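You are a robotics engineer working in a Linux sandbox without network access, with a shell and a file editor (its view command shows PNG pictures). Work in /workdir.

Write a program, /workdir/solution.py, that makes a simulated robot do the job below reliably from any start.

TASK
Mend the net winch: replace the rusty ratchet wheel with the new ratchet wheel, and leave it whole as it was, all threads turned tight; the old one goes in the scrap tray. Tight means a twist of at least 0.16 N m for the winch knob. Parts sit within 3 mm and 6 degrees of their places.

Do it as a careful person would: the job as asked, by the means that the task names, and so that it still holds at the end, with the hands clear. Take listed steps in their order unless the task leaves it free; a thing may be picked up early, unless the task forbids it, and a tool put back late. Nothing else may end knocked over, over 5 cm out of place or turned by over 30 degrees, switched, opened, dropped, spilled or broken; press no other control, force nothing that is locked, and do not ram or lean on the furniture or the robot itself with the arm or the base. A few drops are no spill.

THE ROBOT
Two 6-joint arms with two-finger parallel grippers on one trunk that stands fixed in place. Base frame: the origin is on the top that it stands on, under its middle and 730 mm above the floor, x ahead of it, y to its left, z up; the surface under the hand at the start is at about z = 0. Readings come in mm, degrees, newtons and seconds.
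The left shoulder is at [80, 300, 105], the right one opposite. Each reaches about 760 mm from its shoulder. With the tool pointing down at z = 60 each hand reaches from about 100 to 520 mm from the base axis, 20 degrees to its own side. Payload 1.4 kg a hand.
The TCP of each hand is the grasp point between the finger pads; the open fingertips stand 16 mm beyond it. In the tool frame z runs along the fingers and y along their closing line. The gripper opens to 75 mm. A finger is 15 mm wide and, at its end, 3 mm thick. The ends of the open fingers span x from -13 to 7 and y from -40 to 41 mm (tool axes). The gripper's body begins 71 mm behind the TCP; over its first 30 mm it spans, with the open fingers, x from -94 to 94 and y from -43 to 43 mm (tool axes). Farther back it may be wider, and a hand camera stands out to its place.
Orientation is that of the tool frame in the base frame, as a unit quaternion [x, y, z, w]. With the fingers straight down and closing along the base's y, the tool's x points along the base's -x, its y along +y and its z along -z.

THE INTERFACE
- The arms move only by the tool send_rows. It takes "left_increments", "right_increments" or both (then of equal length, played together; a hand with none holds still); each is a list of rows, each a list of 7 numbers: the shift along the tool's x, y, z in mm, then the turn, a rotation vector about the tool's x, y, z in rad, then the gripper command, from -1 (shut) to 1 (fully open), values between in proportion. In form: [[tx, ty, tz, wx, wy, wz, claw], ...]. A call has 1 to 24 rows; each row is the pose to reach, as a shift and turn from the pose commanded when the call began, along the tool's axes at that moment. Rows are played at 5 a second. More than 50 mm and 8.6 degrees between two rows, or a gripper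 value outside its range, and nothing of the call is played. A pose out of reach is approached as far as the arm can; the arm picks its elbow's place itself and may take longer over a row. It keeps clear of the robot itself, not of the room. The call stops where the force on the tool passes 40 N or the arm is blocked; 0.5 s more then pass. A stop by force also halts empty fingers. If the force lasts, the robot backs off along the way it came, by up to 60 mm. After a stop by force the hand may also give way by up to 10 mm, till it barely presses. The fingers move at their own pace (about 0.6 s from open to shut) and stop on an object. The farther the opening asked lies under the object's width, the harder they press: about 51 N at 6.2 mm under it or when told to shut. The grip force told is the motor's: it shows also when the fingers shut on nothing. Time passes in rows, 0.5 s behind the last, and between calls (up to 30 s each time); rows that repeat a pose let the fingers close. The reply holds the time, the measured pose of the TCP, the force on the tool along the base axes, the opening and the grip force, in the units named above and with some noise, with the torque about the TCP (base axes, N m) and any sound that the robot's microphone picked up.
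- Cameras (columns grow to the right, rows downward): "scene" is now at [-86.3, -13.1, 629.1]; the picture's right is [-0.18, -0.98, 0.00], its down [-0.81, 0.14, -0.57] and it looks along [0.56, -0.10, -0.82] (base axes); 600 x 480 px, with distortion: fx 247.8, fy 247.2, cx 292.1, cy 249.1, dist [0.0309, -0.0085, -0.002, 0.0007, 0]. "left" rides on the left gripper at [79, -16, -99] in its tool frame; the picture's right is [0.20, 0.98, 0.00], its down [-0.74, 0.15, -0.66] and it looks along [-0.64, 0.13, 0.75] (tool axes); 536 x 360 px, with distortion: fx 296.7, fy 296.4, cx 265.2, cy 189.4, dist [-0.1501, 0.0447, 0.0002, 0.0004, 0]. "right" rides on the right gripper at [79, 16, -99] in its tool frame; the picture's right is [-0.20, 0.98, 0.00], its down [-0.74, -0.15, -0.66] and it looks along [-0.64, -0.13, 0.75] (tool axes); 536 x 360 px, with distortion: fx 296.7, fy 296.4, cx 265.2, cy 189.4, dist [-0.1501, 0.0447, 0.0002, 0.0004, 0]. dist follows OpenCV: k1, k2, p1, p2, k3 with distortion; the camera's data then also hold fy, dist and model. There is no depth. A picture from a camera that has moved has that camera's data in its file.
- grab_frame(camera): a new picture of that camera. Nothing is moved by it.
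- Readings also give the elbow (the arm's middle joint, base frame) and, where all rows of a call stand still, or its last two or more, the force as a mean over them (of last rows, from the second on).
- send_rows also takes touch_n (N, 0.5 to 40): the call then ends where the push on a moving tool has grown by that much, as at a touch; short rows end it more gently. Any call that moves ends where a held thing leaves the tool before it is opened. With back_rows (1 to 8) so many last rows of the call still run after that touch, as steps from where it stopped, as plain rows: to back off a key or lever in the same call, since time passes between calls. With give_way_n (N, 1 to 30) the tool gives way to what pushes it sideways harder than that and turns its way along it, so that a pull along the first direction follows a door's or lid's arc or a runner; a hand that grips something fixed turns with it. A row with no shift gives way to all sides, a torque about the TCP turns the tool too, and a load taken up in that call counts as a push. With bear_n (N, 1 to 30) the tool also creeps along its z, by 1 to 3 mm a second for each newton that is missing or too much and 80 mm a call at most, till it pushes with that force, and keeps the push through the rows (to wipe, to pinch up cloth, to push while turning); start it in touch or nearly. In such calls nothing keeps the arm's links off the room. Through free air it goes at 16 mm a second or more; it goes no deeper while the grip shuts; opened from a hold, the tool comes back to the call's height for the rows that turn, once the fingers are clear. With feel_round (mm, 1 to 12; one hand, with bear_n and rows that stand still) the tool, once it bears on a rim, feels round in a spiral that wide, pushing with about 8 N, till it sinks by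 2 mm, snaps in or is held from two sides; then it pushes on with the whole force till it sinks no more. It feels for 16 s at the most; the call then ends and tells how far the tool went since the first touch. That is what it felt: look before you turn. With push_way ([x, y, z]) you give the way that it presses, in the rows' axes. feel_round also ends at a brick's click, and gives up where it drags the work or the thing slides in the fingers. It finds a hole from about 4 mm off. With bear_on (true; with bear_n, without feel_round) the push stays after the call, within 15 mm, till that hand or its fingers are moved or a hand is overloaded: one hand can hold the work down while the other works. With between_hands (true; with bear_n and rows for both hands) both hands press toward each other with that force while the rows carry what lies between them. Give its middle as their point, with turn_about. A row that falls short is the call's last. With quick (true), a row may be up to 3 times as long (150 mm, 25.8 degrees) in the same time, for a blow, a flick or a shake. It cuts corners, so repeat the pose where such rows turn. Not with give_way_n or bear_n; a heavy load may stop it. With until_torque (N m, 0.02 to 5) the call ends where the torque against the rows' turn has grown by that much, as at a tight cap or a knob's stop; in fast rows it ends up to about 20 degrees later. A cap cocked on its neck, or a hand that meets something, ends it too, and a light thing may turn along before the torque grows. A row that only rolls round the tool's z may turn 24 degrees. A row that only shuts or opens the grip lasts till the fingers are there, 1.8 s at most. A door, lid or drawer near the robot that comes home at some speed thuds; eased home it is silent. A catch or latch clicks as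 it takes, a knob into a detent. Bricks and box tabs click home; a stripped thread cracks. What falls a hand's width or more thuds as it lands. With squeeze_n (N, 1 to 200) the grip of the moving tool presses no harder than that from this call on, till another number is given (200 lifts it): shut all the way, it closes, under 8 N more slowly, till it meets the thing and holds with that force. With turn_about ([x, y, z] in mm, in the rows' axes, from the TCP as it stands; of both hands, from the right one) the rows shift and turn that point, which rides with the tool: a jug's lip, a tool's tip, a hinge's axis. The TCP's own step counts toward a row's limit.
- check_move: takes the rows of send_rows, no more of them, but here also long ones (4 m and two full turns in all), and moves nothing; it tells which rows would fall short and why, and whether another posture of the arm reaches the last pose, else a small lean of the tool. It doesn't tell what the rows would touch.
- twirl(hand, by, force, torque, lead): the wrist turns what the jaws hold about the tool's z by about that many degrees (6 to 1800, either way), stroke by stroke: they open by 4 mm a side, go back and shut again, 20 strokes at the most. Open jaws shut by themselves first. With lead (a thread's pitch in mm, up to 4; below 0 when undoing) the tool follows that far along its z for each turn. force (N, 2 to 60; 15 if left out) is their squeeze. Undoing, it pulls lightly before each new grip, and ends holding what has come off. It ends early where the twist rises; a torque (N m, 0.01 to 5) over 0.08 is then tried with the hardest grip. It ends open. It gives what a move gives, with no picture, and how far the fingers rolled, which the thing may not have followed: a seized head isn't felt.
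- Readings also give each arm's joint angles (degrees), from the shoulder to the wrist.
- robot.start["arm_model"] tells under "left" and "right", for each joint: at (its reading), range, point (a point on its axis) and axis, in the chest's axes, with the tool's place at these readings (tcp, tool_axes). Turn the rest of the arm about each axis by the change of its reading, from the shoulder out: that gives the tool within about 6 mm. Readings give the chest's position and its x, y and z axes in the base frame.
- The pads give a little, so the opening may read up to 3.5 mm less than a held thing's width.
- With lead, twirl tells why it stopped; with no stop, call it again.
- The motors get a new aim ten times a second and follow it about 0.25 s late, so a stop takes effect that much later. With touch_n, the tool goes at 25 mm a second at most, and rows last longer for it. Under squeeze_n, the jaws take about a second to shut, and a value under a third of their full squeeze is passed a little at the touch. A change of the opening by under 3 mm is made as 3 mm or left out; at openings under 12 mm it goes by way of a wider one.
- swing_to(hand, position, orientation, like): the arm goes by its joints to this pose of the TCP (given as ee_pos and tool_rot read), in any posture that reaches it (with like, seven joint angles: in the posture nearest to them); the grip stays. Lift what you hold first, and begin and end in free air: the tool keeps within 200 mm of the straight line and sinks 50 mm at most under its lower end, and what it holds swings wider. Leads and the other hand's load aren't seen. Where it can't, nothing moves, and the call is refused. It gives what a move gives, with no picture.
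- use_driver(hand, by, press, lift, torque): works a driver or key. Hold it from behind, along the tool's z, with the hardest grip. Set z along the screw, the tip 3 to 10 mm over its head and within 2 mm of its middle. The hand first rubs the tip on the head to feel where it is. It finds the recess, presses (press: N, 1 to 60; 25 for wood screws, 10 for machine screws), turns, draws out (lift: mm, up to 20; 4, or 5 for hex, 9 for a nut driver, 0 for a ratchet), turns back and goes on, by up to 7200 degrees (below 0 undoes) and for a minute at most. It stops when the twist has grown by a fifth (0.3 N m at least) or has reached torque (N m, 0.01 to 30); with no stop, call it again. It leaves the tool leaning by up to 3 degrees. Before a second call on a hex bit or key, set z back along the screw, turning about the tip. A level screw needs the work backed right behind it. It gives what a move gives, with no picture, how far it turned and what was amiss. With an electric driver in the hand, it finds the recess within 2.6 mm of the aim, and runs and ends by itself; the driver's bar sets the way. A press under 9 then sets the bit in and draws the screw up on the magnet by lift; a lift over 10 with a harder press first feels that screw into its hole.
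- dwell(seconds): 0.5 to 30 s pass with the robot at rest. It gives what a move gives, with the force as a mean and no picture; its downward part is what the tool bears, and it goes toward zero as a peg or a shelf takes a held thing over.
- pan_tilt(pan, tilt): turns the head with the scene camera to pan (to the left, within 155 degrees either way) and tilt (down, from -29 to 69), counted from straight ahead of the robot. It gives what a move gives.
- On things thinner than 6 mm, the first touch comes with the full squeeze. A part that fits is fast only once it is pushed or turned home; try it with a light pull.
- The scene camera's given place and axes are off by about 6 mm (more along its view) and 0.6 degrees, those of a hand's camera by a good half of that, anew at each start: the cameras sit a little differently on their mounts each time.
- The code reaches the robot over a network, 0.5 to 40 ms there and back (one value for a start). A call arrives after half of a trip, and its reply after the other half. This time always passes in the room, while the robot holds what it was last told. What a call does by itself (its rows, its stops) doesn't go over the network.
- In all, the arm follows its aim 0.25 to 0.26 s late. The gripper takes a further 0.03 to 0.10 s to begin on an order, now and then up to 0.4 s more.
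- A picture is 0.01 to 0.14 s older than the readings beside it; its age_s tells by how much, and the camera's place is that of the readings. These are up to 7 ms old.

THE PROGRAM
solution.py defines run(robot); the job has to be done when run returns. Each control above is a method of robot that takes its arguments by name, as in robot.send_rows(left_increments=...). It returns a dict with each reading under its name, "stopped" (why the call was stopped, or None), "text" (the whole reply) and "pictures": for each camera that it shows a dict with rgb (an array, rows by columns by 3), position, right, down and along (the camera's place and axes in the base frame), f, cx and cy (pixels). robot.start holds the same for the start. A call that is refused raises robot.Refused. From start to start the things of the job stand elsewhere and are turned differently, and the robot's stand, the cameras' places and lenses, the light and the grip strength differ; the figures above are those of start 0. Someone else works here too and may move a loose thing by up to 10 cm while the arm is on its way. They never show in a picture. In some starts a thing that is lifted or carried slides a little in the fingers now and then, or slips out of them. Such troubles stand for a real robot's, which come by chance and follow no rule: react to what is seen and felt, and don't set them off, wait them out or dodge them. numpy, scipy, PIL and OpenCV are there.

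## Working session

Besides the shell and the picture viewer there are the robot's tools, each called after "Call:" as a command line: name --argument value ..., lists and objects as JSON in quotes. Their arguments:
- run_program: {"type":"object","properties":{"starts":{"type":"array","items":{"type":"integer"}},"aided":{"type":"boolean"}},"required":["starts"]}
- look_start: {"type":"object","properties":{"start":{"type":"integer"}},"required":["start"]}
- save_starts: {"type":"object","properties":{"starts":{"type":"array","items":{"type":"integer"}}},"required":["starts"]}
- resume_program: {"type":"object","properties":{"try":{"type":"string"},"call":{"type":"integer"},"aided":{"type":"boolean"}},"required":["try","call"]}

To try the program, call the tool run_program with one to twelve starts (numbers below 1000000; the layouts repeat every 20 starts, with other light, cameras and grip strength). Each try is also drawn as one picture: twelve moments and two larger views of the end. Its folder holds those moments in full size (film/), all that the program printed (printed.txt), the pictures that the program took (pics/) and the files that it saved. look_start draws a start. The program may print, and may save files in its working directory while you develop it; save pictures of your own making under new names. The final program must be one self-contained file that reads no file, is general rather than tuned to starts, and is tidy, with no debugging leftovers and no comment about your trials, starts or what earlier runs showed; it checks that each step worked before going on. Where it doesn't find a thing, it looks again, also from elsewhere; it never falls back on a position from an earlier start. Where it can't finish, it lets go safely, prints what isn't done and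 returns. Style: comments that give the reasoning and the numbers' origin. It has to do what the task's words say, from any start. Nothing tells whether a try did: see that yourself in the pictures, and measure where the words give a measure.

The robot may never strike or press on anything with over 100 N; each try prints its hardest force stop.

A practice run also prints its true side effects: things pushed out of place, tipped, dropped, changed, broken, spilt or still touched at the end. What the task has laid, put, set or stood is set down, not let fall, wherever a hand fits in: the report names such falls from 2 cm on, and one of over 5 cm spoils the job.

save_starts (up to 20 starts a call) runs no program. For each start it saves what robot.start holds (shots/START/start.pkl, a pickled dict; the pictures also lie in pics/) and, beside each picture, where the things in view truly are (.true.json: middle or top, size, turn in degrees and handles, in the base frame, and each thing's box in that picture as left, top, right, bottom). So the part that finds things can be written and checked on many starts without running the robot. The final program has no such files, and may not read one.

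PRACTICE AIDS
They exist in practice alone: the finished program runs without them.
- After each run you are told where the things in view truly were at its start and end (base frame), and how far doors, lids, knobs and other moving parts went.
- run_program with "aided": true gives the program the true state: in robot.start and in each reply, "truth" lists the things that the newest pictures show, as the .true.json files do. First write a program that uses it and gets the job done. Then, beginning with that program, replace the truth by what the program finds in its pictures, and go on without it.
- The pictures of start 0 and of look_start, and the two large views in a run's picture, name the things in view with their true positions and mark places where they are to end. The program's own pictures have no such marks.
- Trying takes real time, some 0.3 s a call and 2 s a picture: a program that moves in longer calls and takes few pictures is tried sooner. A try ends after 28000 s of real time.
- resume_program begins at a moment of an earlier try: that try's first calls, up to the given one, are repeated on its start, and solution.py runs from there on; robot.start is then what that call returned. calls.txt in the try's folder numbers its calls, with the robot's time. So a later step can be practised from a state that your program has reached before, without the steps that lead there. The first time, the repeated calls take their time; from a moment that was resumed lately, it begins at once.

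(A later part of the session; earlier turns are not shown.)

Call:
run_program --starts '[1,2,3,4]' --aided true

```text
start 1: the program ran to its end; ended at 154 s after 86 calls; force stops 0; side effects: winch ratchet old is still touched; picture: runs/017_start1/film.png
truly, at the start (base frame, mm): winch plate middle [281.0, -135.0, 71.0], turned -104.0 degrees; new ratchet wheel middle [261.0, -350.0, 21.0], turned -108.0 degrees; strap drum middle [285.0, -116.0, 77.0], turned -104.0 degrees; winch crank middle [277.0, -150.0, 117.0], turned -104.0 degrees; winch knob middle [285.0, -116.0, 122.0], turned -104.0 degrees; rusty ratchet wheel middle [285.0, -116.0, 45.0], turned -104.0 degrees; winch scrap top [238.0, 120.0, 15.0], turned -90.0 degrees; blue lead middle [333.0, 370.0, 3.0]; yellow lead middle [333.0, 430.0, 3.0]; winch repair board middle [288.0, -125.0, 5.0], turned -90.0 degrees; red lead middle [333.0, 490.0, 3.0]; winch leaflet middle [567.0, -115.0, 133.0], turned -91.0 degrees; scrap tray middle [238.0, 120.0, 25.0], turned -90.0 degrees; blue plug middle [163.0, 354.0, 7.0], turned 90.0 degrees; red plug middle [163.0, 474.0, 7.0], turned 90.0 degrees; red plug middle [163.0, 506.0, 7.0], turned 90.0 degrees
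truly, at the end (base frame, mm): winch plate middle [280.0, -136.0, 71.0], turned -103.0 degrees; new ratchet wheel middle [261.0, -350.0, 21.0], turned -108.0 degrees; strap drum middle [392.0, 34.0, 47.0], turned -62.0 degrees; winch crank middle [409.0, 3.0, 87.0], turned -61.0 degrees; winch knob middle [407.0, -267.0, 18.0], turned 98.0 degrees; rusty ratchet wheel middle [283.0, -115.0, 149.0], turned -88.0 degrees; winch scrap top [238.0, 120.0, 15.0], turned -90.0 degrees; winch repair board middle [288.0, -125.0, 5.0], turned -90.0 degrees; scrap tray middle [238.0, 120.0, 25.0], turned -90.0 degrees; winch leaflet middle [567.0, -115.0, 133.0], turned -91.0 degrees
o 74.8 
[ 79 146s]      LOOK l d(0.3 0.4 -0.6) r(0.1 0.2 -0.1) winch:0.43 rusty:0.52 cpu 0.1
[ 79 146s]              winch (287.5 -117.1 0.0)/-103.3/0.0 T-est (-2.9 1.6 -0.0)/0/0
[ 79 146s]              rusty (287.3 -117.0 35.0)/-103.2/0.0 T-est (-2.3 1.0 -0.4)/0/0
[ 80 147s]     . move l tip (292.0 -106.1 78.7) aim-q (0.4 0.3 1.6 -1.5 0.7 0.8) F (0 0 3) T (0.03 0.05 -0.10) o 74.8 
[ 81 147s]     LOOK l d(0.3 0.3 0.2) r(-0.1 0.1 0.0) winch:0.46 rusty:0.54 cpu 0.1
[ 81 147s]             winch (287.3 -117.2 0.0)/-103.3/0.0 T-est (-2.7 1.7 -0.0)/0/0
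[ 81 147s]             rusty (287.3 -117.2 35.0)/-103.3/0.0 T-est (-2.3 1.2 -0.4)/0/0
[ 82 148s]     . move l tip (284.8 -121.6 49.7) aim-q (0.2 1.1 0.6 -0.8 0.7 0.5) F (0 0 2) T (0.00 0.11 -0.08) o 74.8 
[ 83 149s]     . nudge l tip (286.0 -120.9 47.3) aim-q (0.2 0.9 0.8 -0.9 0.9 0.5) F (-1 3 2) T (0.05 0.06 -0.08) o 74.8 
[ 84 151s]     . shut l tip (286.3 -120.8 47.3) aim-q (0.2 1.0 0.6 -0.8 0.7 0.4) F (1 -1 2) T (0.04 0.06 -0.05) o 21.8 
CHECKPOINT 084_take_off call 84
[ 84 151s]    take_off Grip(left rusty wheel off 0 tilt 27)
[ 84 151s]     draw_off Grip(left rusty wheel off 0 tilt 27) -103.3 -88.6
[ 85 154s]      . move l tip (286.7 -120.1 156.3) aim-q (0.1 0.6 -1.9 0.3 -0.1 0.3) F (-5 8 -7) T (-0.09 0.00 -0.05) o 21.6 rusty (286.6 -116.2 144.1)/-88.4/0.2 T-est (-3.6 1.2 -5.5)/0/4
[ 86 154s]      LOOK l d(-0.7 -0.1 0.8) r(-0.2 0.3 0.1) winch:0.56 rusty:0.54 cpu 0.3
[ 86 154s]              winch (287.5 -117.2 0.0)/-103.4/0.0 T-est (-2.8 0.6 -0.0)/0/0
[ 86 154s]              rusty (286.0 -117.7 139.2)/-88.1/4.0 T-est (-2.9 2.0 -0.6)/0/4
[ 86 154s]      !! draw_off Trouble the left hand cannot reach [ 288. -121.  165.]
[ 86 154s]     !! take_off Trouble the left hand cannot reach [ 288. -121.  165.]
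[ 86 154s]    !! carry Trouble the left hand cannot reach [ 288. -121.  165.]
Trying again: the left hand cannot reach [ 288. -121.  165.]
[ 86 154s]   free_hands
[ 86 154s]    !! free_hands Trouble the left hand cannot reach [ 286. -121.  165.]
[ 86 154s]   !! achieve Trouble the left hand cannot reach [ 286. -121.  165.]
Stopped: the left hand cannot reach [ 286. -121.  165.]
[ 86 154s]  free_hands
[ 86 154s]   !! free_hands Trouble the left hand cannot reach [ 286. -121.  165.]
The hands are not clear: the left hand cannot reach [ 286. -121.  165.]
Not done: put the rusty wheel in the tray, fit the new wheel, put the drum and crank back, screw the knob on tight, check the tray
real time 440 s, cpu 8 s, calls 86

start 2: the program ran to its end; ended at 379 s after 251 calls; force stops 0; side effects: none; picture: runs/017_start2/film.png
truly, at the start (base frame, mm): winch plate middle [341.0, 36.0, 71.0], turned -83.0 degrees; new ratchet wheel middle [310.0, -226.0, 21.0], turned -132.0 degrees; strap drum middle [339.0, 56.0, 77.0], turned -83.0 degrees; winch crank middle [343.0, 21.0, 117.0], turned -83.0 degrees; winch knob middle [339.0, 56.0, 122.0], turned -83.0 degrees; rusty ratchet wheel middle [339.0, 56.0, 45.0], turned -83.0 degrees; winch scrap top [287.0, 264.0, 15.0], turned -90.0 degrees; scrap tray middle [287.0, 264.0, 25.0], turned -90.0 degrees; blue lead middle [383.0, 520.0, 3.0]; winch leaflet middle [630.0, 124.0, 133.0], turned -88.0 degrees; blue plug middle [213.0, 504.0, 7.0], turned 90.0 degrees; winch repair board middle [337.0, 19.0, 5.0], turned -90.0 degrees; yellow lead middle [383.0, 580.0, 3.0]; blue plug middle [213.0, 536.0, 7.0], turned 90.0 degrees; yellow plug middle [213.0, 564.0, 7.0], turned 90.0 degrees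; red lead middle [383.0, 640.0, 3.0]
truly, at the end (base frame, mm): winch plate middle [341.0, 37.0, 71.0], turned -83.0 degrees; new ratchet wheel middle [338.0, 57.0, 45.0], turned -168.0 degrees; strap drum middle [338.0, 57.0, 77.0], turned -76.0 degrees; winch crank middle [346.0, 23.0, 117.0], turned -76.0 degrees; winch knob middle [339.0, 57.0, 122.0], turned 92.0 degrees; rusty ratchet wheel middle [291.0, 266.0, 25.0], turned -7.0 degrees; winch scrap top [287.0, 265.0, 15.0], turned -90.0 degrees; scrap tray middle [287.0, 265.0, 25.0], turned -90.0 degrees; blue plug middle [213.0, 504.0, 7.0], turned 90.0 degrees; blue plug middle [213.0, 536.0, 7.0], turned 90.0 degrees; blue lead middle [383.0, 520.0, 3.0]; yellow lead middle [383.0, 580.0, 3.0]; red lead middle [383.0, 640.0, 3.0]; winch repair board middle [337.0, 20.0, 5.0], turned -90.0 degrees
0 T-est (-7.5 -10.7 -0.4)/175/0
[239 366s]     . move l tip (348.3 65.7 121.6) aim-q (-0.3 0.4 0.4 -0.6 -0.7 -0.6) F (0 -1 1) T (0.07 0.01 0.05) o 74.2 
[240 368s]     . shut l tip (348.1 65.3 121.5) aim-q (-0.3 0.3 0.5 -0.7 -0.5 -0.3) F (-2 -2 2) T (0.41 -0.04 -0.01) o 34.0 
CHECKPOINT 240_screw_on call 240
[240 368s]    screw_on Grip(left knob off 44 tilt 12)
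[241 368s]     LOOK l d(0.2 -0.2 0.0) r(-0.2 -0.1 0.1) winch:0.54 new w:0.53 drum:0.65 crank:0.45 knob:0.59 cpu 0.1
[241 368s]             winch (346.3 66.8 0.0)/-82.7/0.0 T-est (-7.8 -10.0 -0.0)/-0/0
[241 368s]             knob (346.4 66.5 115.2)/-82.8/0.1 T-est (-7.5 -9.5 -0.2)/175/0
CHECKPOINT 241_tighten call 241
[241 368s]     tighten Grip(left knob off 44 tilt 12) 80
[242 371s]      . tighten l tip (345.8 67.1 125.4) aim-q (-0.4 0.9 -1.0 1.2 1.1 1.8) F (-4 3 -0) T (0.04 0.08 -0.31) o 34.6 
[243 372s]      . tighten l tip (346.1 66.9 125.3) aim-q (-0.4 0.8 0.7 -1.8 0.8 -4.8) F (1 -5 8) T (0.18 0.06 0.79) o 34.6 
[243 372s]     let_go left
[244 374s]      . relax l tip (345.4 66.1 125.7) aim-q (-0.2 -0.0 -0.4 0.2 0.0 -0.2) F (-0 -1 0) T (-0.02 0.02 0.02) o 74.6 
[245 375s]      . move l tip (340.3 64.5 145.4) aim-q (0.3 0.9 -1.9 1.5 0.0 0.4) F (-3 4 -3) T (-0.01 -0.04 -0.03) o 74.6 
[246 375s]     LOOK l d(1.5 0.1 0.2) r(-0.2 -0.2 0.2) winch:0.70 new w:0.49 drum:0.66 crank:0.54 knob:0.60 cpu 0.1
[246 375s]             winch (345.9 66.5 0.0)/-82.8/0.0 T-est (-7.4 -9.7 -0.0)/-0/0
[246 375s]             knob (346.3 66.0 114.8)/-82.8/0.0 T-est (-7.3 -9.0 0.2)/175/0
[246 375s]  locate rusty wheel
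[246 375s]   retire right
[246 375s]   watch left (298.0 275.1 15.0) 90
[246 375s]    travel left (208.5 284.5 150.0) .
[248 377s]     . travel l tip (207.1 283.5 152.5) aim-q (-1.3 0.4 0.3 -0.9 -1.4 -1.7) F (-0 -2 2) T (0.08 0.09 0.08) o 74.6 
[249 377s]   LOOK l d(-0.2 -1.5 1.6) r(-0.4 -0.3 -0.5) winch:0.59 new w:0.49 drum:0.74 crank:0.48 knob:0.62 rusty:0.45 cpu 0.3
[249 377s]           winch (346.3 66.7 0.0)/-82.9/0.0 T-est (-7.8 -9.8 -0.0)/-0/0
[249 377s]           knob (346.3 66.7 114.7)/-82.9/0.0 T-est (-7.3 -9.7 0.3)/175/0
[249 377s]           rusty (300.5 275.0 15.0)/-7.8/0.0 T-est (-9.5 -9.0 -0.4)/1/0
[249 377s]  free_hands
[249 377s]  retire left
[249 377s]   travel left (277.4 401.4 160.0) .
[251 379s]    . travel l tip (280.1 406.2 160.1) aim-q (0.2 0.3 -1.3 -0.0 -0.5 0.0) F (-2 -1 -3) T (0.01 0.07 0.08) o 74.6 
[251 379s]  retire right
The winch is mended.
real time 1066 s, cpu 18 s, calls 251

start 3: the program ran to its end; ended at 378 s after 255 calls; force stops 0; side effects: none; picture: runs/017_start3/film.png
truly, at the start (base frame, mm): winch plate middle [326.0, 33.0, 71.0], turned -76.0 degrees; new ratchet wheel middle [240.0, -174.0, 21.0], turned 45.0 degrees; strap drum middle [321.0, 52.0, 77.0], turned -76.0 degrees; winch crank middle [329.0, 18.0, 117.0], turned -76.0 degrees; winch knob middle [321.0, 52.0, 122.0], turned -76.0 degrees; rusty ratchet wheel middle [321.0, 52.0, 45.0], turned -76.0 degrees; winch scrap top [296.0, 218.0, 15.0], turned -92.0 degrees; scrap tray middle [296.0, 218.0, 25.0], turned -92.0 degrees; blue lead middle [383.0, 470.0, 3.0]; yellow lead middle [383.0, 530.0, 3.0]; blue plug middle [213.0, 486.0, 7.0], turned 90.0 degrees; winch repair board middle [335.0, -28.0, 5.0], turned -92.0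 degrees; yellow plug middle [213.0, 514.0, 7.0], turned 90.0 degrees; red lead middle [383.0, 590.0, 3.0]; yellow plug middle [213.0, 546.0, 7.0], turned 90.0 degrees; winch leaflet middle [623.0, -46.0, 133.0], turned -92.0 degrees
truly, at the end (base frame, mm): winch plate middle [326.0, 33.0, 71.0], turned -76.0 degrees; new ratchet wheel middle [321.0, 52.0, 45.0], turned 13.0 degrees; strap drum middle [321.0, 52.0, 77.0], turned -79.0 degrees; winch crank middle [328.0, 18.0, 117.0], turned -79.0 degrees; winch knob middle [321.0, 53.0, 122.0], turned 73.0 degrees; rusty ratchet wheel middle [302.0, 217.0, 25.0], turned -20.0 degrees; winch scrap top [296.0, 218.0, 15.0], turned -92.0 degrees; blue plug middle [213.0, 454.0, 7.0], turned 90.0 degrees; blue plug middle [213.0, 486.0, 7.0], turned 90.0 degrees; blue lead middle [383.0, 470.0, 3.0]; yellow plug middle [213.0, 514.0, 7.0], turned 90.0 degrees; yellow plug middle [213.0, 546.0, 7.0], turned 90.0 degrees; yellow lead middle [383.0, 530.0, 3.0]; scrap tray middle [296.0, 218.0, 25.0], turned -92.0 degrees; red lead middle [383.0, 590.0, 3.0]; winch repair board middle [335.0, -28.0, 5.0], turned -92.0 degrees
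en l tip (318.5 56.9 122.0) aim-q (0.4 1.0 1.0 -2.1 -0.9 -1.8) F (0 -0 7) T (0.08 -0.30 0.29) o 34.2 
[241 364s]       . tighten l tip (318.7 56.8 122.1) aim-q (0.4 1.0 1.1 -2.1 -0.9 -2.1) F (2 -2 7) T (0.06 -0.23 0.31) o 34.2 
[242 365s]       . tighten l tip (318.5 57.0 122.0) aim-q (0.5 1.0 1.0 -2.0 -0.9 -2.3) F (1 -0 7) T (0.00 -0.21 0.33) o 34.2 
[243 366s]       . tighten l tip (318.7 57.1 122.0) aim-q (0.5 1.0 1.0 -2.1 -1.0 -2.5) F (1 -0 8) T (0.05 -0.18 0.35) o 34.2 
[244 367s]       . tighten l tip (318.8 57.1 122.0) aim-q (0.4 1.2 0.8 -1.8 -1.1 -2.6) F (1 -1 7) T (0.02 -0.17 0.39) o 34.2 
[245 368s]       . tighten l tip (319.2 57.2 121.9) aim-q (0.5 1.0 0.9 -1.9 -1.0 -2.5) F (0 0 8) T (0.05 -0.17 0.35) o 34.2 
[246 368s]       . tighten l tip (319.5 57.2 121.9) aim-q (0.5 1.1 0.8 -1.7 -1.1 -2.6) F (1 -2 8) T (0.04 -0.09 0.40) o 34.2 
[247 369s]       . tighten l tip (319.4 57.2 121.9) aim-q (0.6 1.1 0.9 -1.6 -1.4 -4.8) F (1 -2 7) T (0.08 -0.19 0.90) o 34.2 
[247 369s]      let_go left
[248 371s]       . relax l tip (319.4 58.2 122.4) aim-q (0.2 0.1 -0.2 0.1 -0.1 -0.1) F (1 1 -0) T (0.01 0.00 -0.02) o 74.9 
[249 373s]       . move l tip (313.8 67.4 182.1) aim-q (-0.3 0.9 -0.9 1.1 -0.7 -0.7) F (-4 4 -5) T (-0.05 -0.05 0.02) o 74.9 
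[250 373s]      LOOK l d(-1.3 -1.1 0.5) r(-0.3 0.1 -0.4) winch:0.47 new w:0.42 drum:0.64 crank:0.45 knob:0.53 cpu 0.1
[250 373s]              winch (322.1 54.6 0.0)/-74.6/0.0 T-est (-1.4 -2.3 0.0)/-1/0
[250 373s]              knob (322.4 54.8 113.7)/-74.6/0.0 T-est (-1.4 -1.8 1.3)/148/0
[250 373s]  locate rusty wheel
[250 373s]   retire right
[250 373s]   watch left (297.5 218.8 14.8) 90
[250 373s]    travel left (212.4 248.0 150.0) .
[252 375s]     . travel l tip (209.6 247.3 150.8) aim-q (-0.8 -0.0 0.6 -1.0 0.3 0.4) F (-0 -2 2) T (0.01 0.10 -0.07) o 74.9 
[253 375s]   LOOK l d(0.8 -1.6 1.4) r(-0.3 -0.3 -0.4) winch:0.50 new w:0.39 drum:0.69 crank:0.43 knob:0.24 rusty:0.42 cpu 0.3
[253 375s]           winch (322.2 54.9 0.0)/-74.6/0.0 T-est (-1.5 -2.6 0.0)/-1/0
[253 375s]           knob (322.2 54.9 114.3)/-74.6/0.0 T-est (-1.2 -1.9 0.7)/148/0
[253 375s]           rusty (298.5 218.5 14.8)/3.5/0.0 T-est (3.5 -1.5 -0.2)/-24/0
[253 375s]  free_hands
[253 375s]  retire left
[253 375s]   travel left (277.5 401.5 160.0) .
[255 378s]    . travel l tip (276.2 403.7 157.5) aim-q (-0.1 0.3 -1.0 0.8 0.1 0.5) F (-3 -2 -4) T (0.04 -0.02 -0.04) o 74.9 
[255 378s]  retire right
The winch is mended.
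real time 1113 s, cpu 16 s, calls 255

start 4: the program ran to its end; ended at 366 s after 249 calls; force stops 0; side effects: none; picture: runs/017_start4/film.png
truly, at the start (base frame, mm): winch plate middle [320.0, 60.0, 71.0], turned -47.0 degrees; new ratchet wheel middle [225.0, -169.0, 21.0], turned -16.0 degrees; strap drum middle [306.0, 75.0, 77.0], turned -47.0 degrees; winch crank middle [330.0, 49.0, 117.0], turned -47.0 degrees; winch knob middle [306.0, 75.0, 122.0], turned -47.0 degrees; rusty ratchet wheel middle [306.0, 75.0, 45.0], turned -47.0 degrees; winch scrap top [280.0, 255.0, 15.0], turned -89.0 degrees; scrap tray middle [280.0, 255.0, 25.0], turned -89.0 degrees; blue lead middle [383.0, 520.0, 3.0]; blue plug middle [213.0, 504.0, 7.0], turned 90.0 degrees; yellow lead middle [383.0, 580.0, 3.0]; winch repair board middle [334.0, 11.0, 5.0], turned -89.0 degrees; winch leaflet middle [610.0, 54.0, 133.0], turned -89.0 degrees; blue plug middle [213.0, 536.0, 7.0], turned 90.0 degrees; yellow plug middle [213.0, 564.0, 7.0], turned 90.0 degrees; red lead middle [383.0, 640.0, 3.0]
truly, at the end (base frame, mm): winch plate middle [319.0, 60.0, 71.0], turned -47.0 degrees; new ratchet wheel middle [306.0, 75.0, 45.0], turned 43.0 degrees; strap drum middle [306.0, 76.0, 77.0], turned -47.0 degrees; winch crank middle [330.0, 50.0, 117.0], turned -47.0 degrees; winch knob middle [306.0, 75.0, 122.0], turned 17.0 degrees; rusty ratchet wheel middle [285.0, 256.0, 25.0], turned -13.0 degrees; winch scrap top [280.0, 255.0, 15.0], turned -89.0 degrees; blue plug middle [213.0, 504.0, 7.0], turned 90.0 degrees; scrap tray middle [280.0, 255.0, 25.0], turned -89.0 degrees; blue lead middle [383.0, 520.0, 3.0]; yellow lead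 middle [383.0, 580.0, 3.0]; red lead middle [383.0, 640.0, 3.0]; winch repair board middle [334.0, 11.0, 5.0], turned -89.0 degrees
ighten l tip (311.2 65.9 124.7) aim-q (0.1 0.9 1.0 -1.7 -0.3 -2.1) F (-0 -1 5) T (0.04 -0.10 0.28) o 33.9 
[235 353s]       . tighten l tip (311.1 66.0 124.7) aim-q (0.1 0.8 1.1 -1.8 -0.3 -2.4) F (1 0 4) T (-0.14 -0.03 0.28) o 33.9 
[236 354s]       . tighten l tip (311.3 66.1 124.7) aim-q (0.2 0.9 1.1 -1.8 -0.2 -2.4) F (-0 -1 3) T (-0.06 0.00 0.31) o 33.9 
[237 355s]       . tighten l tip (311.3 66.5 124.8) aim-q (0.3 0.8 1.2 -1.9 -0.1 -2.3) F (0 -0 3) T (0.05 0.00 0.39) o 33.9 
[238 356s]       . tighten l tip (311.3 66.5 124.8) aim-q (0.3 0.8 1.2 -1.9 -0.2 -2.6) F (-0 -0 4) T (0.13 0.02 0.37) o 33.9 
[239 357s]       . tighten l tip (311.4 66.7 124.8) aim-q (0.4 0.7 1.3 -2.0 -0.2 -2.6) F (-1 -1 3) T (0.20 -0.03 0.37) o 33.9 
[240 358s]       . tighten l tip (311.4 66.7 124.8) aim-q (0.4 0.8 1.3 -2.0 -0.3 -2.7) F (-0 -1 4) T (0.16 -0.02 0.38) o 33.9 
[241 358s]       . tighten l tip (311.5 66.6 124.8) aim-q (0.4 0.8 1.2 -1.9 -0.5 -4.3) F (0 -1 5) T (0.16 0.07 0.65) o 33.9 
[241 358s]      let_go left
[242 360s]       . relax l tip (312.5 67.1 125.2) aim-q (0.0 -0.5 0.1 0.1 -0.1 -0.2) F (0 0 -0) T (-0.03 -0.03 0.06) o 75.0 
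[243 362s]       . move l tip (300.7 75.0 187.0) aim-q (0.2 1.1 -1.1 0.8 0.0 0.4) F (-3 5 -4) T (-0.05 -0.07 -0.06) o 75.0 
[244 362s]      LOOK l d(-0.5 -0.9 0.7) r(-0.3 0.0 -0.2) winch:0.60 new w:0.45 drum:0.67 crank:0.44 knob:0.56 cpu 0.1
[244 362s]              winch (313.8 65.8 0.0)/-47.3/0.0 T-est (-8.4 8.9 -0.0)/0/0
[244 362s]              knob (313.8 65.5 114.9)/-47.3/0.0 T-est (-7.8 9.5 0.1)/64/0
[244 362s]  locate rusty wheel
[244 362s]   retire right
[244 362s]   watch left (292.9 246.6 15.0) 90
[244 362s]    travel left (205.2 266.7 150.0) .
[246 364s]     . travel l tip (203.3 268.3 151.1) aim-q (0.2 -0.1 0.8 -1.1 -0.4 -0.2) F (0 -1 3) T (0.04 0.06 0.08) o 75.0 
[247 364s]   LOOK l d(0.2 -1.2 2.4) r(-0.3 -0.6 -0.5) winch:0.60 new w:0.45 drum:0.73 crank:0.50 knob:0.45 rusty:0.42 cpu 0.3
[247 364s]           winch (314.2 65.9 0.0)/-47.3/0.0 T-est (-8.7 8.8 -0.0)/0/0
[247 364s]           knob (314.2 65.9 114.7)/-47.3/0.0 T-est (-8.2 9.1 0.3)/64/0
[247 364s]           rusty (293.3 246.3 14.9)/30.6/0.0 T-est (-8.3 9.7 -0.3)/-44/0
[247 364s]  free_hands
[247 364s]  retire left
[247 364s]   travel left (277.6 401.4 160.0) .
[249 366s]    . travel l tip (281.4 403.6 158.9) aim-q (-0.3 0.2 -0.7 -0.5 0.1 0.5) F (-2 -2 -3) T (-0.04 0.01 -0.02) o 75.0 
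[249 366s]  retire right
The winch is mended.
real time 992 s, cpu 16 s, calls 249
```

```bash
cd /workdir; ls runs
```

```text
002_start1
003_start0
004_start0
005_start0
006_start0
007_start0
008_start0
009_start0
010_start9
011_start0
012_start0
013_start0
014_start0
015_start0
016_start0
017_start1
017_start2
017_start3
017_start4
```

```bash
cd /workdir; cat > dev/brief.sh <<'E'
#!/bin/bash
for r in "$@"; do echo "=== $r"; grep -E '!!|STOP|NOTE|Trying|Stopped|Not done|Traceback|Error|~|carry|SPOT False|find |real time' runs/$r/printed.txt | cut -c1-210; done
E
chmod +x dev/brief.sh; dev/brief.sh 017_start{1,2,3,4}; grep -n "slide_home" runs/017_start2/printed.txt
```

```text
=== 017_start1
[  1   0s]   carry knob aside
[ 53 119s]   carry drum aside
[ 76 142s]   carry rusty wheel tray
[ 86 154s]      !! draw_off Trouble the left hand cannot reach [ 288. -121.  165.]
[ 86 154s]     !! take_off Trouble the left hand cannot reach [ 288. -121.  165.]
[ 86 154s]    !! carry Trouble the left hand cannot reach [ 288. -121.  165.]
Trying again: the left hand cannot reach [ 288. -121.  165.]
[ 86 154s]    !! free_hands Trouble the left hand cannot reach [ 286. -121.  165.]
[ 86 154s]   !! achieve Trouble the left hand cannot reach [ 286. -121.  165.]
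Stopped: the left hand cannot reach [ 286. -121.  165.]
[ 86 154s]   !! free_hands Trouble the left hand cannot reach [ 286. -121.  165.]
Not done: put the rusty wheel in the tray, fit the new wheel, put the drum and crank back, screw the knob on tight, check the tray
real time 440 s, cpu 8 s, calls 86
=== 017_start2
[  1   0s]   carry knob aside
[ 44 115s]   carry drum aside
[ 59 131s]   carry rusty wheel tray
[ 77 152s]   carry new wheel winch
[123 195s]   carry drum winch
[154 229s]   carry knob winch
[228 360s]      !! screw_on Slipped the knob is not to be seen on the shaft
[228 360s]     !! put_on Slipped the knob is not to be seen on the shaft
[228 360s]    !! carry Slipped the knob is not to be seen on the shaft
Trying again: the knob is not to be seen on the shaft
[233 362s]   carry knob winch
real time 1066 s, cpu 18 s, calls 251
=== 017_start3
[  1   0s]   carry knob aside
[ 53 122s]   carry drum aside
[ 69 140s]   carry rusty wheel tray
[ 86 159s]   carry new wheel winch
   [98] NOTE right hand out of reach, approached as far as the arm can : row 6 (row 6: the arm would meet the robot's body; short by 2.0 mm and 5.0 degrees)
[128 198s]   carry drum winch
[164 234s]   carry knob winch
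real time 1113 s, cpu 16 s, calls 255
=== 017_start4
[  1   0s]   carry knob aside
[ 51 111s]   carry drum aside
[ 66 128s]   carry rusty wheel tray
[ 83 147s]   carry new wheel winch
[123 185s]   carry drum winch
[157 220s]   carry knob winch
real time 992 s, cpu 16 s, calls 249
230:CHECKPOINT 116_slide_home call 116
231:[116 187s]     slide_home Grip(right new wheel off 0 tilt 27) 7.2 7.2
282:CHECKPOINT 147_slide_home call 147
283:[147 221s]     slide_home Grip(left drum off 24 tilt 36) -82.9 -82.9
```

```bash
cd /workdir; f=runs/017_start2/printed.txt; sed -n '178,300p' $f | grep -v "  winch (" | cut -c1-215 | sed 's/aim-q ([^)]*) //'; echo ...; grep -n "^\[2[23][0-9]" $f | sed -n '1,45p' | grep -v "  winch (" | cut -c1-190
```

```text
[ 80 155s]      get_bearings right
[ 80 155s]       watch right distance=150
[ 80 155s]        travel right (254.2 -52.2 150.0) .
[ 82 158s]         . travel r tip (251.5 -49.7 151.2) F (-2 -3 -2) T (-0.06 0.07 -0.01) o 74.9 
[ 83 158s]       LOOK r d(10.2 -4.4 -5.2) r(-2.8 1.6 3.9) winch:0.58 cpu 0.3
[ 83 158s]      travel right (293.1 -225.6 81.4) .
[ 85 160s]       . travel r tip (292.7 -226.3 81.8) F (2 2 2) T (-0.06 0.05 -0.04) o 74.9 
[ 86 160s]      LOOK r d(0.4 0.5 0.3) r(0.2 0.1 0.2) new w:0.39 cpu 0.5
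[ 86 160s]              new w (329.4 -221.8 11.0)/47.2/0.0 T-est (25.6 -17.2 -0.4)/-4/0
[ 87 160s]      retire left
[ 87 160s]      get_bearings right
[ 87 160s]      travel right (311.4 -241.2 81.4) .
[ 89 162s]       . travel r tip (310.8 -243.7 78.3) F (-3 2 -2) T (-0.05 -0.03 -0.08) o 74.9 
[ 90 162s]      LOOK r d(0.1 2.4 1.0) r(0.4 0.0 -0.1) winch:0.50 new w:0.42 cpu 1.0
[ 90 162s]              new w (411.2 -244.7 11.0)/40.9/0.0 T-est (-9.2 -9.3 -0.4)/0/0
[ 91 162s]      retire left
[ 91 162s]      get_bearings right
[ 91 162s]      travel right (391.2 -262.1 81.3) .
[ 93 164s]       . travel r tip (390.0 -262.4 79.9) F (-4 2 -2) T (0.03 0.04 0.06) o 74.9 
[ 94 164s]      LOOK r d(-0.1 0.4 0.5) r(-0.0 0.2 0.1) new w:0.43 cpu 0.5
[ 94 164s]              new w (412.0 -246.5 11.0)/40.2/0.0 T-est (-10.0 -7.5 -0.4)/1/0
[ 95 166s]     . move r tip (402.0 -255.9 55.4) F (0 -1 2) T (0.01 0.04 0.09) o 74.9 
[ 96 166s]     LOOK r d(-0.6 0.3 0.3) r(-0.0 0.1 -0.1) new w:0.47 cpu 0.6
[ 96 166s]             new w (411.9 -243.2 11.0)/40.6/0.0 T-est (-9.9 -10.8 -0.4)/0/0
[ 97 168s]     . move r tip (415.6 -240.4 24.5) F (0 -2 2) T (-0.01 0.05 0.04) o 74.9 
[ 98 169s]     . nudge r tip (411.7 -241.7 22.9) F (-2 0 2) T (0.07 -0.01 -0.05) o 74.9 
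[ 99 170s]     . nudge r tip (414.0 -240.5 23.4) F (0 -1 2) T (0.04 0.05 0.07) o 74.9 
[100 171s]     . shut r tip (414.2 -240.4 23.5) F (-0 -1 4) T (0.00 -0.09 0.06) o 21.4 
[101 173s]    . move r tip (413.7 -240.3 43.0) F (0 -1 -6) T (0.06 -0.11 0.07) o 21.4 new w (410.8 -242.7 30.5)/40.7/1.1 T-est (-10.0 -11.4 -1.9)/0/1
CHECKPOINT 101_put_on call 101
[101 173s]    put_on Grip(right new wheel off 0 tilt 27)
[101 173s]     thread_on Grip(right new wheel off 0 tilt 27) 7.2
[101 173s]      travel right (350.2 66.2 159.6) .
[103 176s]       . travel r tip (346.5 66.2 157.7) F (-3 -5 -6) T (0.05 0.02 0.08) o 21.4 new w (342.8 65.7 145.2)/8.5/1.2 T-est (-10.0 -7.7 -3.6)/0/1
[103 176s]      watch left
[103 176s]       travel left (252.1 224.7 150.0) .
[105 179s]        . travel l tip (254.0 222.8 152.7) F (3 1 3) T (0.06 0.08 0.09) o 74.9 
[107 179s]      LOOK r d(-1.7 0.6 -2.6) r(-0.6 -0.1 0.7) l d(0.2 -0.4 0.3) r(0.0 -0.1 -0.3) winch:0.66 new w:0.41 cpu 0.1
[107 179s]              new w (340.9 66.3 142.0)/8.9/1.2 T-est (-8.1 -9.3 -0.4)/0/1
[108 180s]      . move r tip (349.0 64.8 153.4) F (2 3 -0) T (0.02 0.06 0.07) o 21.4 new w (345.3 64.4 140.4)/7.3/0.5 T-est (-8.4 -9.5 -1.8)/1/1
[109 181s]      . move r tip (351.1 67.2 147.0) F (3 6 1) T (-0.05 0.08 0.08) o 21.4 new w (347.4 66.9 133.9)/7.0/0.2 T-est (-8.5 -9.0 -1.3)/-0/0
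[111 181s]      LOOK r d(-0.4 0.3 -0.8) r(-0.1 0.1 0.1) l d(-0.7 -0.5 0.2) r(-0.0 -0.0 -0.3) winch:0.65 new w:0.42 cpu 0.1
[111 181s]              new w (347.2 67.2 133.1)/7.1/0.2 T-est (-8.2 -9.2 -0.5)/-0/0
[112 182s]      . nudge r tip (351.5 66.2 141.5) F (3 7 2) T (0.04 0.11 0.01) o 21.4 new w (348.1 65.8 128.4)/7.8/0.8 T-est (-8.1 -8.9 -0.8)/0/1
[113 183s]      . nudge r tip (350.2 65.0 140.8) F (2 2 -3) T (0.05 0.02 0.09) o 21.4 new w (346.7 64.6 127.6)/6.4/0.6 T-est (-8.7 -9.7 -1.0)/1/1
[114 184s]      . nudge r tip (350.0 65.2 140.6) F (0 -0 -4) T (0.12 0.02 0.07) o 21.4 new w (346.5 65.0 127.5)/5.3/0.4 T-est (-8.5 -9.0 -0.9)/-0/0
[115 185s]      . nudge r tip (350.3 65.3 140.8) F (-1 -1 -5) T (-0.03 0.05 -0.04) o 21.4 new w (346.8 65.0 127.6)/6.3/0.6 T-est (-8.8 -10.1 -1.0)/-0/1
[116 187s]      . move r tip (351.4 66.4 128.7) F (4 9 0) T (-0.06 0.02 -0.02) o 21.4 new w (347.9 66.0 115.5)/6.8/0.6 T-est (-7.9 -9.1 -0.9)/0/1
CHECKPOINT 116_slide_home call 116
[116 187s]     slide_home Grip(right new wheel off 0 tilt 27) 7.2 7.2
[117 189s]      . move r tip (349.8 66.1 63.1) F (0 3 -1) T (0.02 -0.01 -0.09) o 21.4 new w (346.3 65.7 50.0)/6.7/0.4 T-est (-7.3 -9.8 -0.4)/0/1
[118 189s]      LOOK r d(1.0 0.4 0.3) r(-0.1 -0.3 0.0) winch:0.65 new w:0.44 cpu 0.1
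[118 189s]              new w (347.1 66.0 50.3)/6.5/0.6 T-est (-8.1 -10.1 -0.7)/1/1
[119 190s]      . move r tip (351.1 65.7 62.2) F (3 7 -0) T (-0.09 -0.01 -0.05) o 21.4 new w (347.3 65.3 49.1)/6.8/0.3 T-est (-8.3 -9.3 -1.5)/0/1
[119 190s]      lower right (346.8 65.6 35.0) 7.2
[120 192s]       . move r tip (350.7 66.1 47.6) F (0 4 8) T (-0.24 0.14 -0.10) o 21.4 new w (347.0 65.8 34.5)/7.0/0.5 T-est (-6.9 -9.8 0.1)/-0/0
[120 192s]      let_go right
[121 193s]       . relax r tip (349.8 66.8 48.0) F (-0 -1 -0) T (0.02 0.02 0.02) o 74.6 
[122 195s]       . move r tip (323.3 64.6 101.1) F (1 -1 -2) T (0.09 0.02 0.05) o 74.6 
[123 195s]      LOOK r d(1.1 -0.6 -1.1) r(-0.1 -0.1 -0.2) winch:0.65 new w:0.43 cpu 0.1
CHECKPOINT 123_achieve call 123
[123 195s]  achieve drum winch
[123 195s]   carry drum winch
[123 195s]    take drum winch
[123 195s]     approach drum winch
[124 195s]      retire right
[124 195s]       travel right (277.4 -401.4 160.0) .
[126 199s]        . travel r tip (273.1 -403.3 159.3) F (3 -0 3) T (-0.08 -0.06 -0.05) o 74.6 
[126 199s]      get_bearings left
[126 199s]      travel left (396.5 206.9 125.8) .
[128 201s]       . travel l tip (396.8 205.5 123.0) F (-4 0 -2) T (0.02 0.06 -0.08) o 74.9 
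[129 201s]      LOOK l d(-0.5 -0.1 -0.6) r(-0.1 0.2 0.0) drum:0.79 crank:0.51 cpu 0.3
[129 201s]              drum (451.9 194.9 11.0)/-38.2/0.0 T-est (-9.9 -11.9 -0.6)/-1/0
[130 203s]     . move l tip (440.3 196.0 65.7) F (-1 0 2) T (0.05 0.07 -0.10) o 74.9 
[131 203s]     LOOK l d(-0.3 -0.2 0.5) r(-0.2 0.1 0.0) drum:0.67 crank:0.45 cpu 0.4
[131 203s]             drum (450.1 194.0 11.0)/-38.3/0.0 T-est (-8.1 -11.0 -0.6)/-1/0
[132 205s]     . move l tip (459.6 190.6 37.9) F (-6 1 -0) T (-0.03 0.09 0.03) o 74.9 
[133 206s]     . nudge l tip (458.0 192.4 37.1) F (-3 0 -1) T (-0.08 -0.05 -0.02) o 74.9 
[134 208s]     . shut l tip (457.9 192.1 37.1) F (-4 0 -0) T (-0.02 -0.07 -0.01) o 55.1 
[135 209s]    . move l tip (459.6 191.5 58.9) F (1 -1 -9) T (0.08 -0.03 0.00) o 55.1 drum (451.9 193.6 32.7)/-38.5/0.3 T-est (-9.1 -10.5 -2.3)/-2/0
CHECKPOINT 135_put_on call 135
[135 209s]    put_on Grip(left drum off 24 tilt 36)
[135 209s]     thread_on Grip(left drum off 24 tilt 36) -82.9
[135 209s]      travel left (350.5 59.2 173.2) .
[137 212s]       . travel l tip (349.4 55.5 173.6) F (4 -3 -2) T (0.16 0.07 0.03) o 55.1 drum (345.4 62.2 147.4)/-83.2/0.1 T-est (-7.4 -9.2 -2.0)/-1/0
[137 212s]      watch right
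[137 212s]       travel right (299.9 -76.7 150.0) .
[139 215s]        . travel r tip (300.9 -74.2 151.9) F (-3 -3 -3) T (-0.10 0.03 -0.07) o 74.6 
[141 215s]      LOOK l d(0.7 0.5 -1.9) r(0.4 0.1 0.2) r d(-1.0 -1.0 1.3) r(0.0 -0.1 0.2) drum:0.67 crank:0.43 winch:0.55 new w:0.39 cpu 0.2
[141 215s]              drum (346.0 62.5 145.9)/-83.1/0.2 T-est (-7.0 -9.6 -0.5)/-1/0
[142 216s]      . move l tip (350.4 58.6 173.0) F (3 -3 -2) T (0.05 -0.08 0.05) o 55.1 drum (346.3 65.2 147.1)/-83.1/0.2 T-est (-8.2 -11.2 0.3)/-1/0
[143 218s]      . move l tip (351.2 59.2 146.0) F (4 -4 -2) T (0.14 0.06 0.10) o 55.1 drum (347.2 65.9 120.1)/-83.3/0.3 T-est (-9.0 -10.8 -0.7)/-1/0
[145 218s]      LOOK l d(-0.8 -0.1 -0.3) r(-0.0 0.1 -0.2) r d(0.2 0.0 -0.0) r(-0.0 -0.1 0.1) drum:0.67 crank:0.41 winch:0.61 new w:0.39 cpu 0.2
[145 218s]              drum (346.4 65.7 119.8)/-83.5/0.3 T-est (-7.2 -10.8 -0.4)/-1/0
[146 220s]      . nudge l tip (350.7 59.6 145.5) F (4 -4 -2) T (0.12 0.08 -0.08) o 55.1 drum (346.8 66.2 119.6)/-83.4/0.5 T-est (-8.5 -11.3 -0.2)/-1/0
[147 221s]      . move l tip (350.7 59.4 137.2) F (0 -0 -1) T (0.10 0.08 -0.07) o 55.1 drum (346.6 65.9 111.4)/-83.0/0.2 T-est (-7.5 -11.0 0.0)/-1/0
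CHECKPOINT 147_slide_home call 147
[147 221s]     slide_home Grip(left drum off 24 tilt 36) -82.9 -82.9
[148 223s]      . move l tip (350.8 60.1 89.0) F (-0 -1 -1) T (0.13 0.07 -0.06) o 55.1 drum (346.7 66.6 63.2)/-82.7/0.2 T-est (-7.6 -10.6 0.2)/-1/0
[149 223s]      LOOK l d(0.6 -0.5 0.9) r(-0.1 -0.5 -0.1) winch:0.63 new w:0.49 drum:0.66 crank:0.44 cpu 0.1
[149 223s]              drum (347.6 66.1 64.1)/-82.8/0.7 T-est (-8.1 -10.2 -0.7)/-1/0
[150 224s]      . move l tip (352.0 59.1 89.1) F (0 -0 -1) T (0.11 0.09 -0.08) o 55.1 drum (348.1 65.6 63.2)/-82.6/0.8 T-est (-7.6 -9.8 -0.8)/-0/0
[150 224s]      lower left (346.8 66.2 41.0) -82.5
[151 226s]       . move l tip (351.4 59.2 66.8) F (-1 -1 5) T (0.27 -0.19 0.00) o 55.1 drum (347.3 65.6 41.0)/-82.4/0.4 T-est (-7.1 -9.8 -0.6)/-1/0
[151 226s]      let_go left
[152 228s]       . relax l tip (351.5 60.6 66.4) F (-1 -0 -1) T (0.01 -0.02 0.04) o 74.9 
[153 229s]       . move l tip (331.0 92.0 116.4) F (-1 -0 -2) T (-0.01 -0.10 0.09) o 74.9 
[154 229s]      LOOK l d(0.4 -0.9 0.9) r(-0.4 -0.2 -0.0) winch:0.59 new w:0.49 drum:0.69 crank:0.48 cpu 0.1
CHECKPOINT 154_achieve call 154
[154 229s]  achieve knob winch
[154 229s]   carry knob winch
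[154 229s]    take knob winch
[154 229s]     approach knob winch
...
405:[220 353s]       . tighten l tip (350.2 63.7 126.3) aim-q (-0.3 0.5 -1.0 1.6 -1.1 -2.7) F (-2 1 0) T (-0.07 0.12 0.28) o 34.3 
406:[221 354s]       . tighten l tip (350.1 63.6 126.3) aim-q (-0.3 0.5 -1.0 1.6 -0.9 -2.6) F (-3 0 -0) T (-0.02 0.08 0.33) o 34.3 
407:[222 354s]       . tighten l tip (350.1 63.5 126.3) aim-q (-0.3 0.5 -1.0 1.7 -0.9 -2.7) F (-4 1 0) T (-0.04 0.01 0.36) o 34.3 
408:[223 355s]       . tighten l tip (350.0 63.4 126.2) aim-q (-0.3 0.4 -0.9 1.6 -0.9 -2.8) F (-4 2 1) T (-0.04 0.01 0.37) o 34.3 
409:[224 356s]       . tighten l tip (349.8 63.2 126.2) aim-q (-0.3 0.5 -1.1 1.8 -1.0 -2.9) F (-4 1 -0) T (-0.03 0.13 0.42) o 34.3 
410:[225 357s]       . tighten l tip (349.8 63.2 126.2) aim-q (-0.4 0.8 -1.4 2.2 -1.3 -3.9) F (-1 -2 -0) T (0.05 0.12 0.67) o 34.3 
411:[225 357s]      let_go left
412:[226 359s]       . relax l tip (349.8 63.1 126.3) aim-q (-0.0 -0.4 -0.0 0.0 -0.0 -0.0) F (3 -4 2) T (0.07 0.03 0.05) o 74.2 
413:[227 360s]       . move l tip (329.9 87.6 178.3) aim-q (-0.3 -0.7 -1.2 1.2 -0.6 -0.5) F (-2 -0 -3) T (0.00 -0.03 0.06) o 74.2 
414:[228 360s]      LOOK l d(-0.3 0.2 0.1) r(-0.0 0.1 0.0)  cpu 0.0
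415:[228 360s]      !! screw_on Slipped the knob is not to be seen on the shaft
416:[228 360s]     !! put_on Slipped the knob is not to be seen on the shaft
417:[228 360s]    !! carry Slipped the knob is not to be seen on the shaft
419:[228 360s]   free_hands
420:[228 360s]   locate knob
421:[228 360s]    retire right
422:[228 360s]    watch left
423:[228 360s]     travel left (230.1 161.5 150.0) .
424:[230 362s]      . travel l tip (227.6 163.2 149.8) aim-q (0.3 -0.2 0.4 0.9 0.7 0.7) F (2 -0 2) T (-0.09 -0.03 -0.08) o 74.2 
425:[231 362s]    LOOK l d(-0.9 -0.9 0.5) r(-0.3 -0.0 -0.4) winch:0.50 new w:0.50 drum:0.73 crank:0.49 cpu 0.1
427:[233 362s]    LOOK l d(0.1 0.3 -0.1) r(0.0 -0.0 0.1) winch:0.49 new w:0.47 drum:0.72 crank:0.51 knob:0.53 cpu 0.1
429:[233 362s]            knob (346.6 66.9 115.5)/-82.8/0.0 T-est (-7.6 -10.9 -0.5)/175/0
430:[233 362s]   carry knob winch
431:[233 362s]    take knob winch
432:[233 362s]     approach knob winch
433:[233 362s]      retire right
434:[233 362s]      get_bearings left
435:[233 362s]      travel left (341.0 71.4 160.5) .
436:[235 364s]       . travel l tip (343.0 70.7 161.2) aim-q (-0.5 0.2 -0.8 1.1 -1.0 -0.6) F (-4 2 -4) T (-0.01 -0.06 0.04) o 74.2 
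437:[236 364s]      LOOK l d(0.2 0.1 -0.8) r(0.1 0.1 -0.0) winch:0.59 new w:0.53 drum:0.69 crank:0.47 knob:0.61 cpu 0.1
439:[236 364s]              knob (346.3 66.8 115.6)/-82.7/0.0 T-est (-7.3 -10.8 -0.6)/175/0
440:[237 365s]     . move l tip (343.5 68.8 136.8) aim-q (-0.4 -0.9 0.2 -0.7 -0.9 0.5) F (3 -3 1) T (0.09 0.00 -0.01) o 74.2 
441:[238 365s]     LOOK l d(-0.6 0.9 -0.3) r(0.2 0.1 -0.1) winch:0.60 new w:0.49 drum:0.70 crank:0.49 knob:0.63 cpu 0.1
443:[238 365s]             knob (346.5 66.7 115.4)/-82.7/0.0 T-est (-7.5 -10.7 -0.4)/175/0
444:[239 366s]     . move l tip (348.3 65.7 121.6) aim-q (-0.3 0.4 0.4 -0.6 -0.7 -0.6) F (0 -1 1) T (0.07 0.01 0.05) o 74.2 
```

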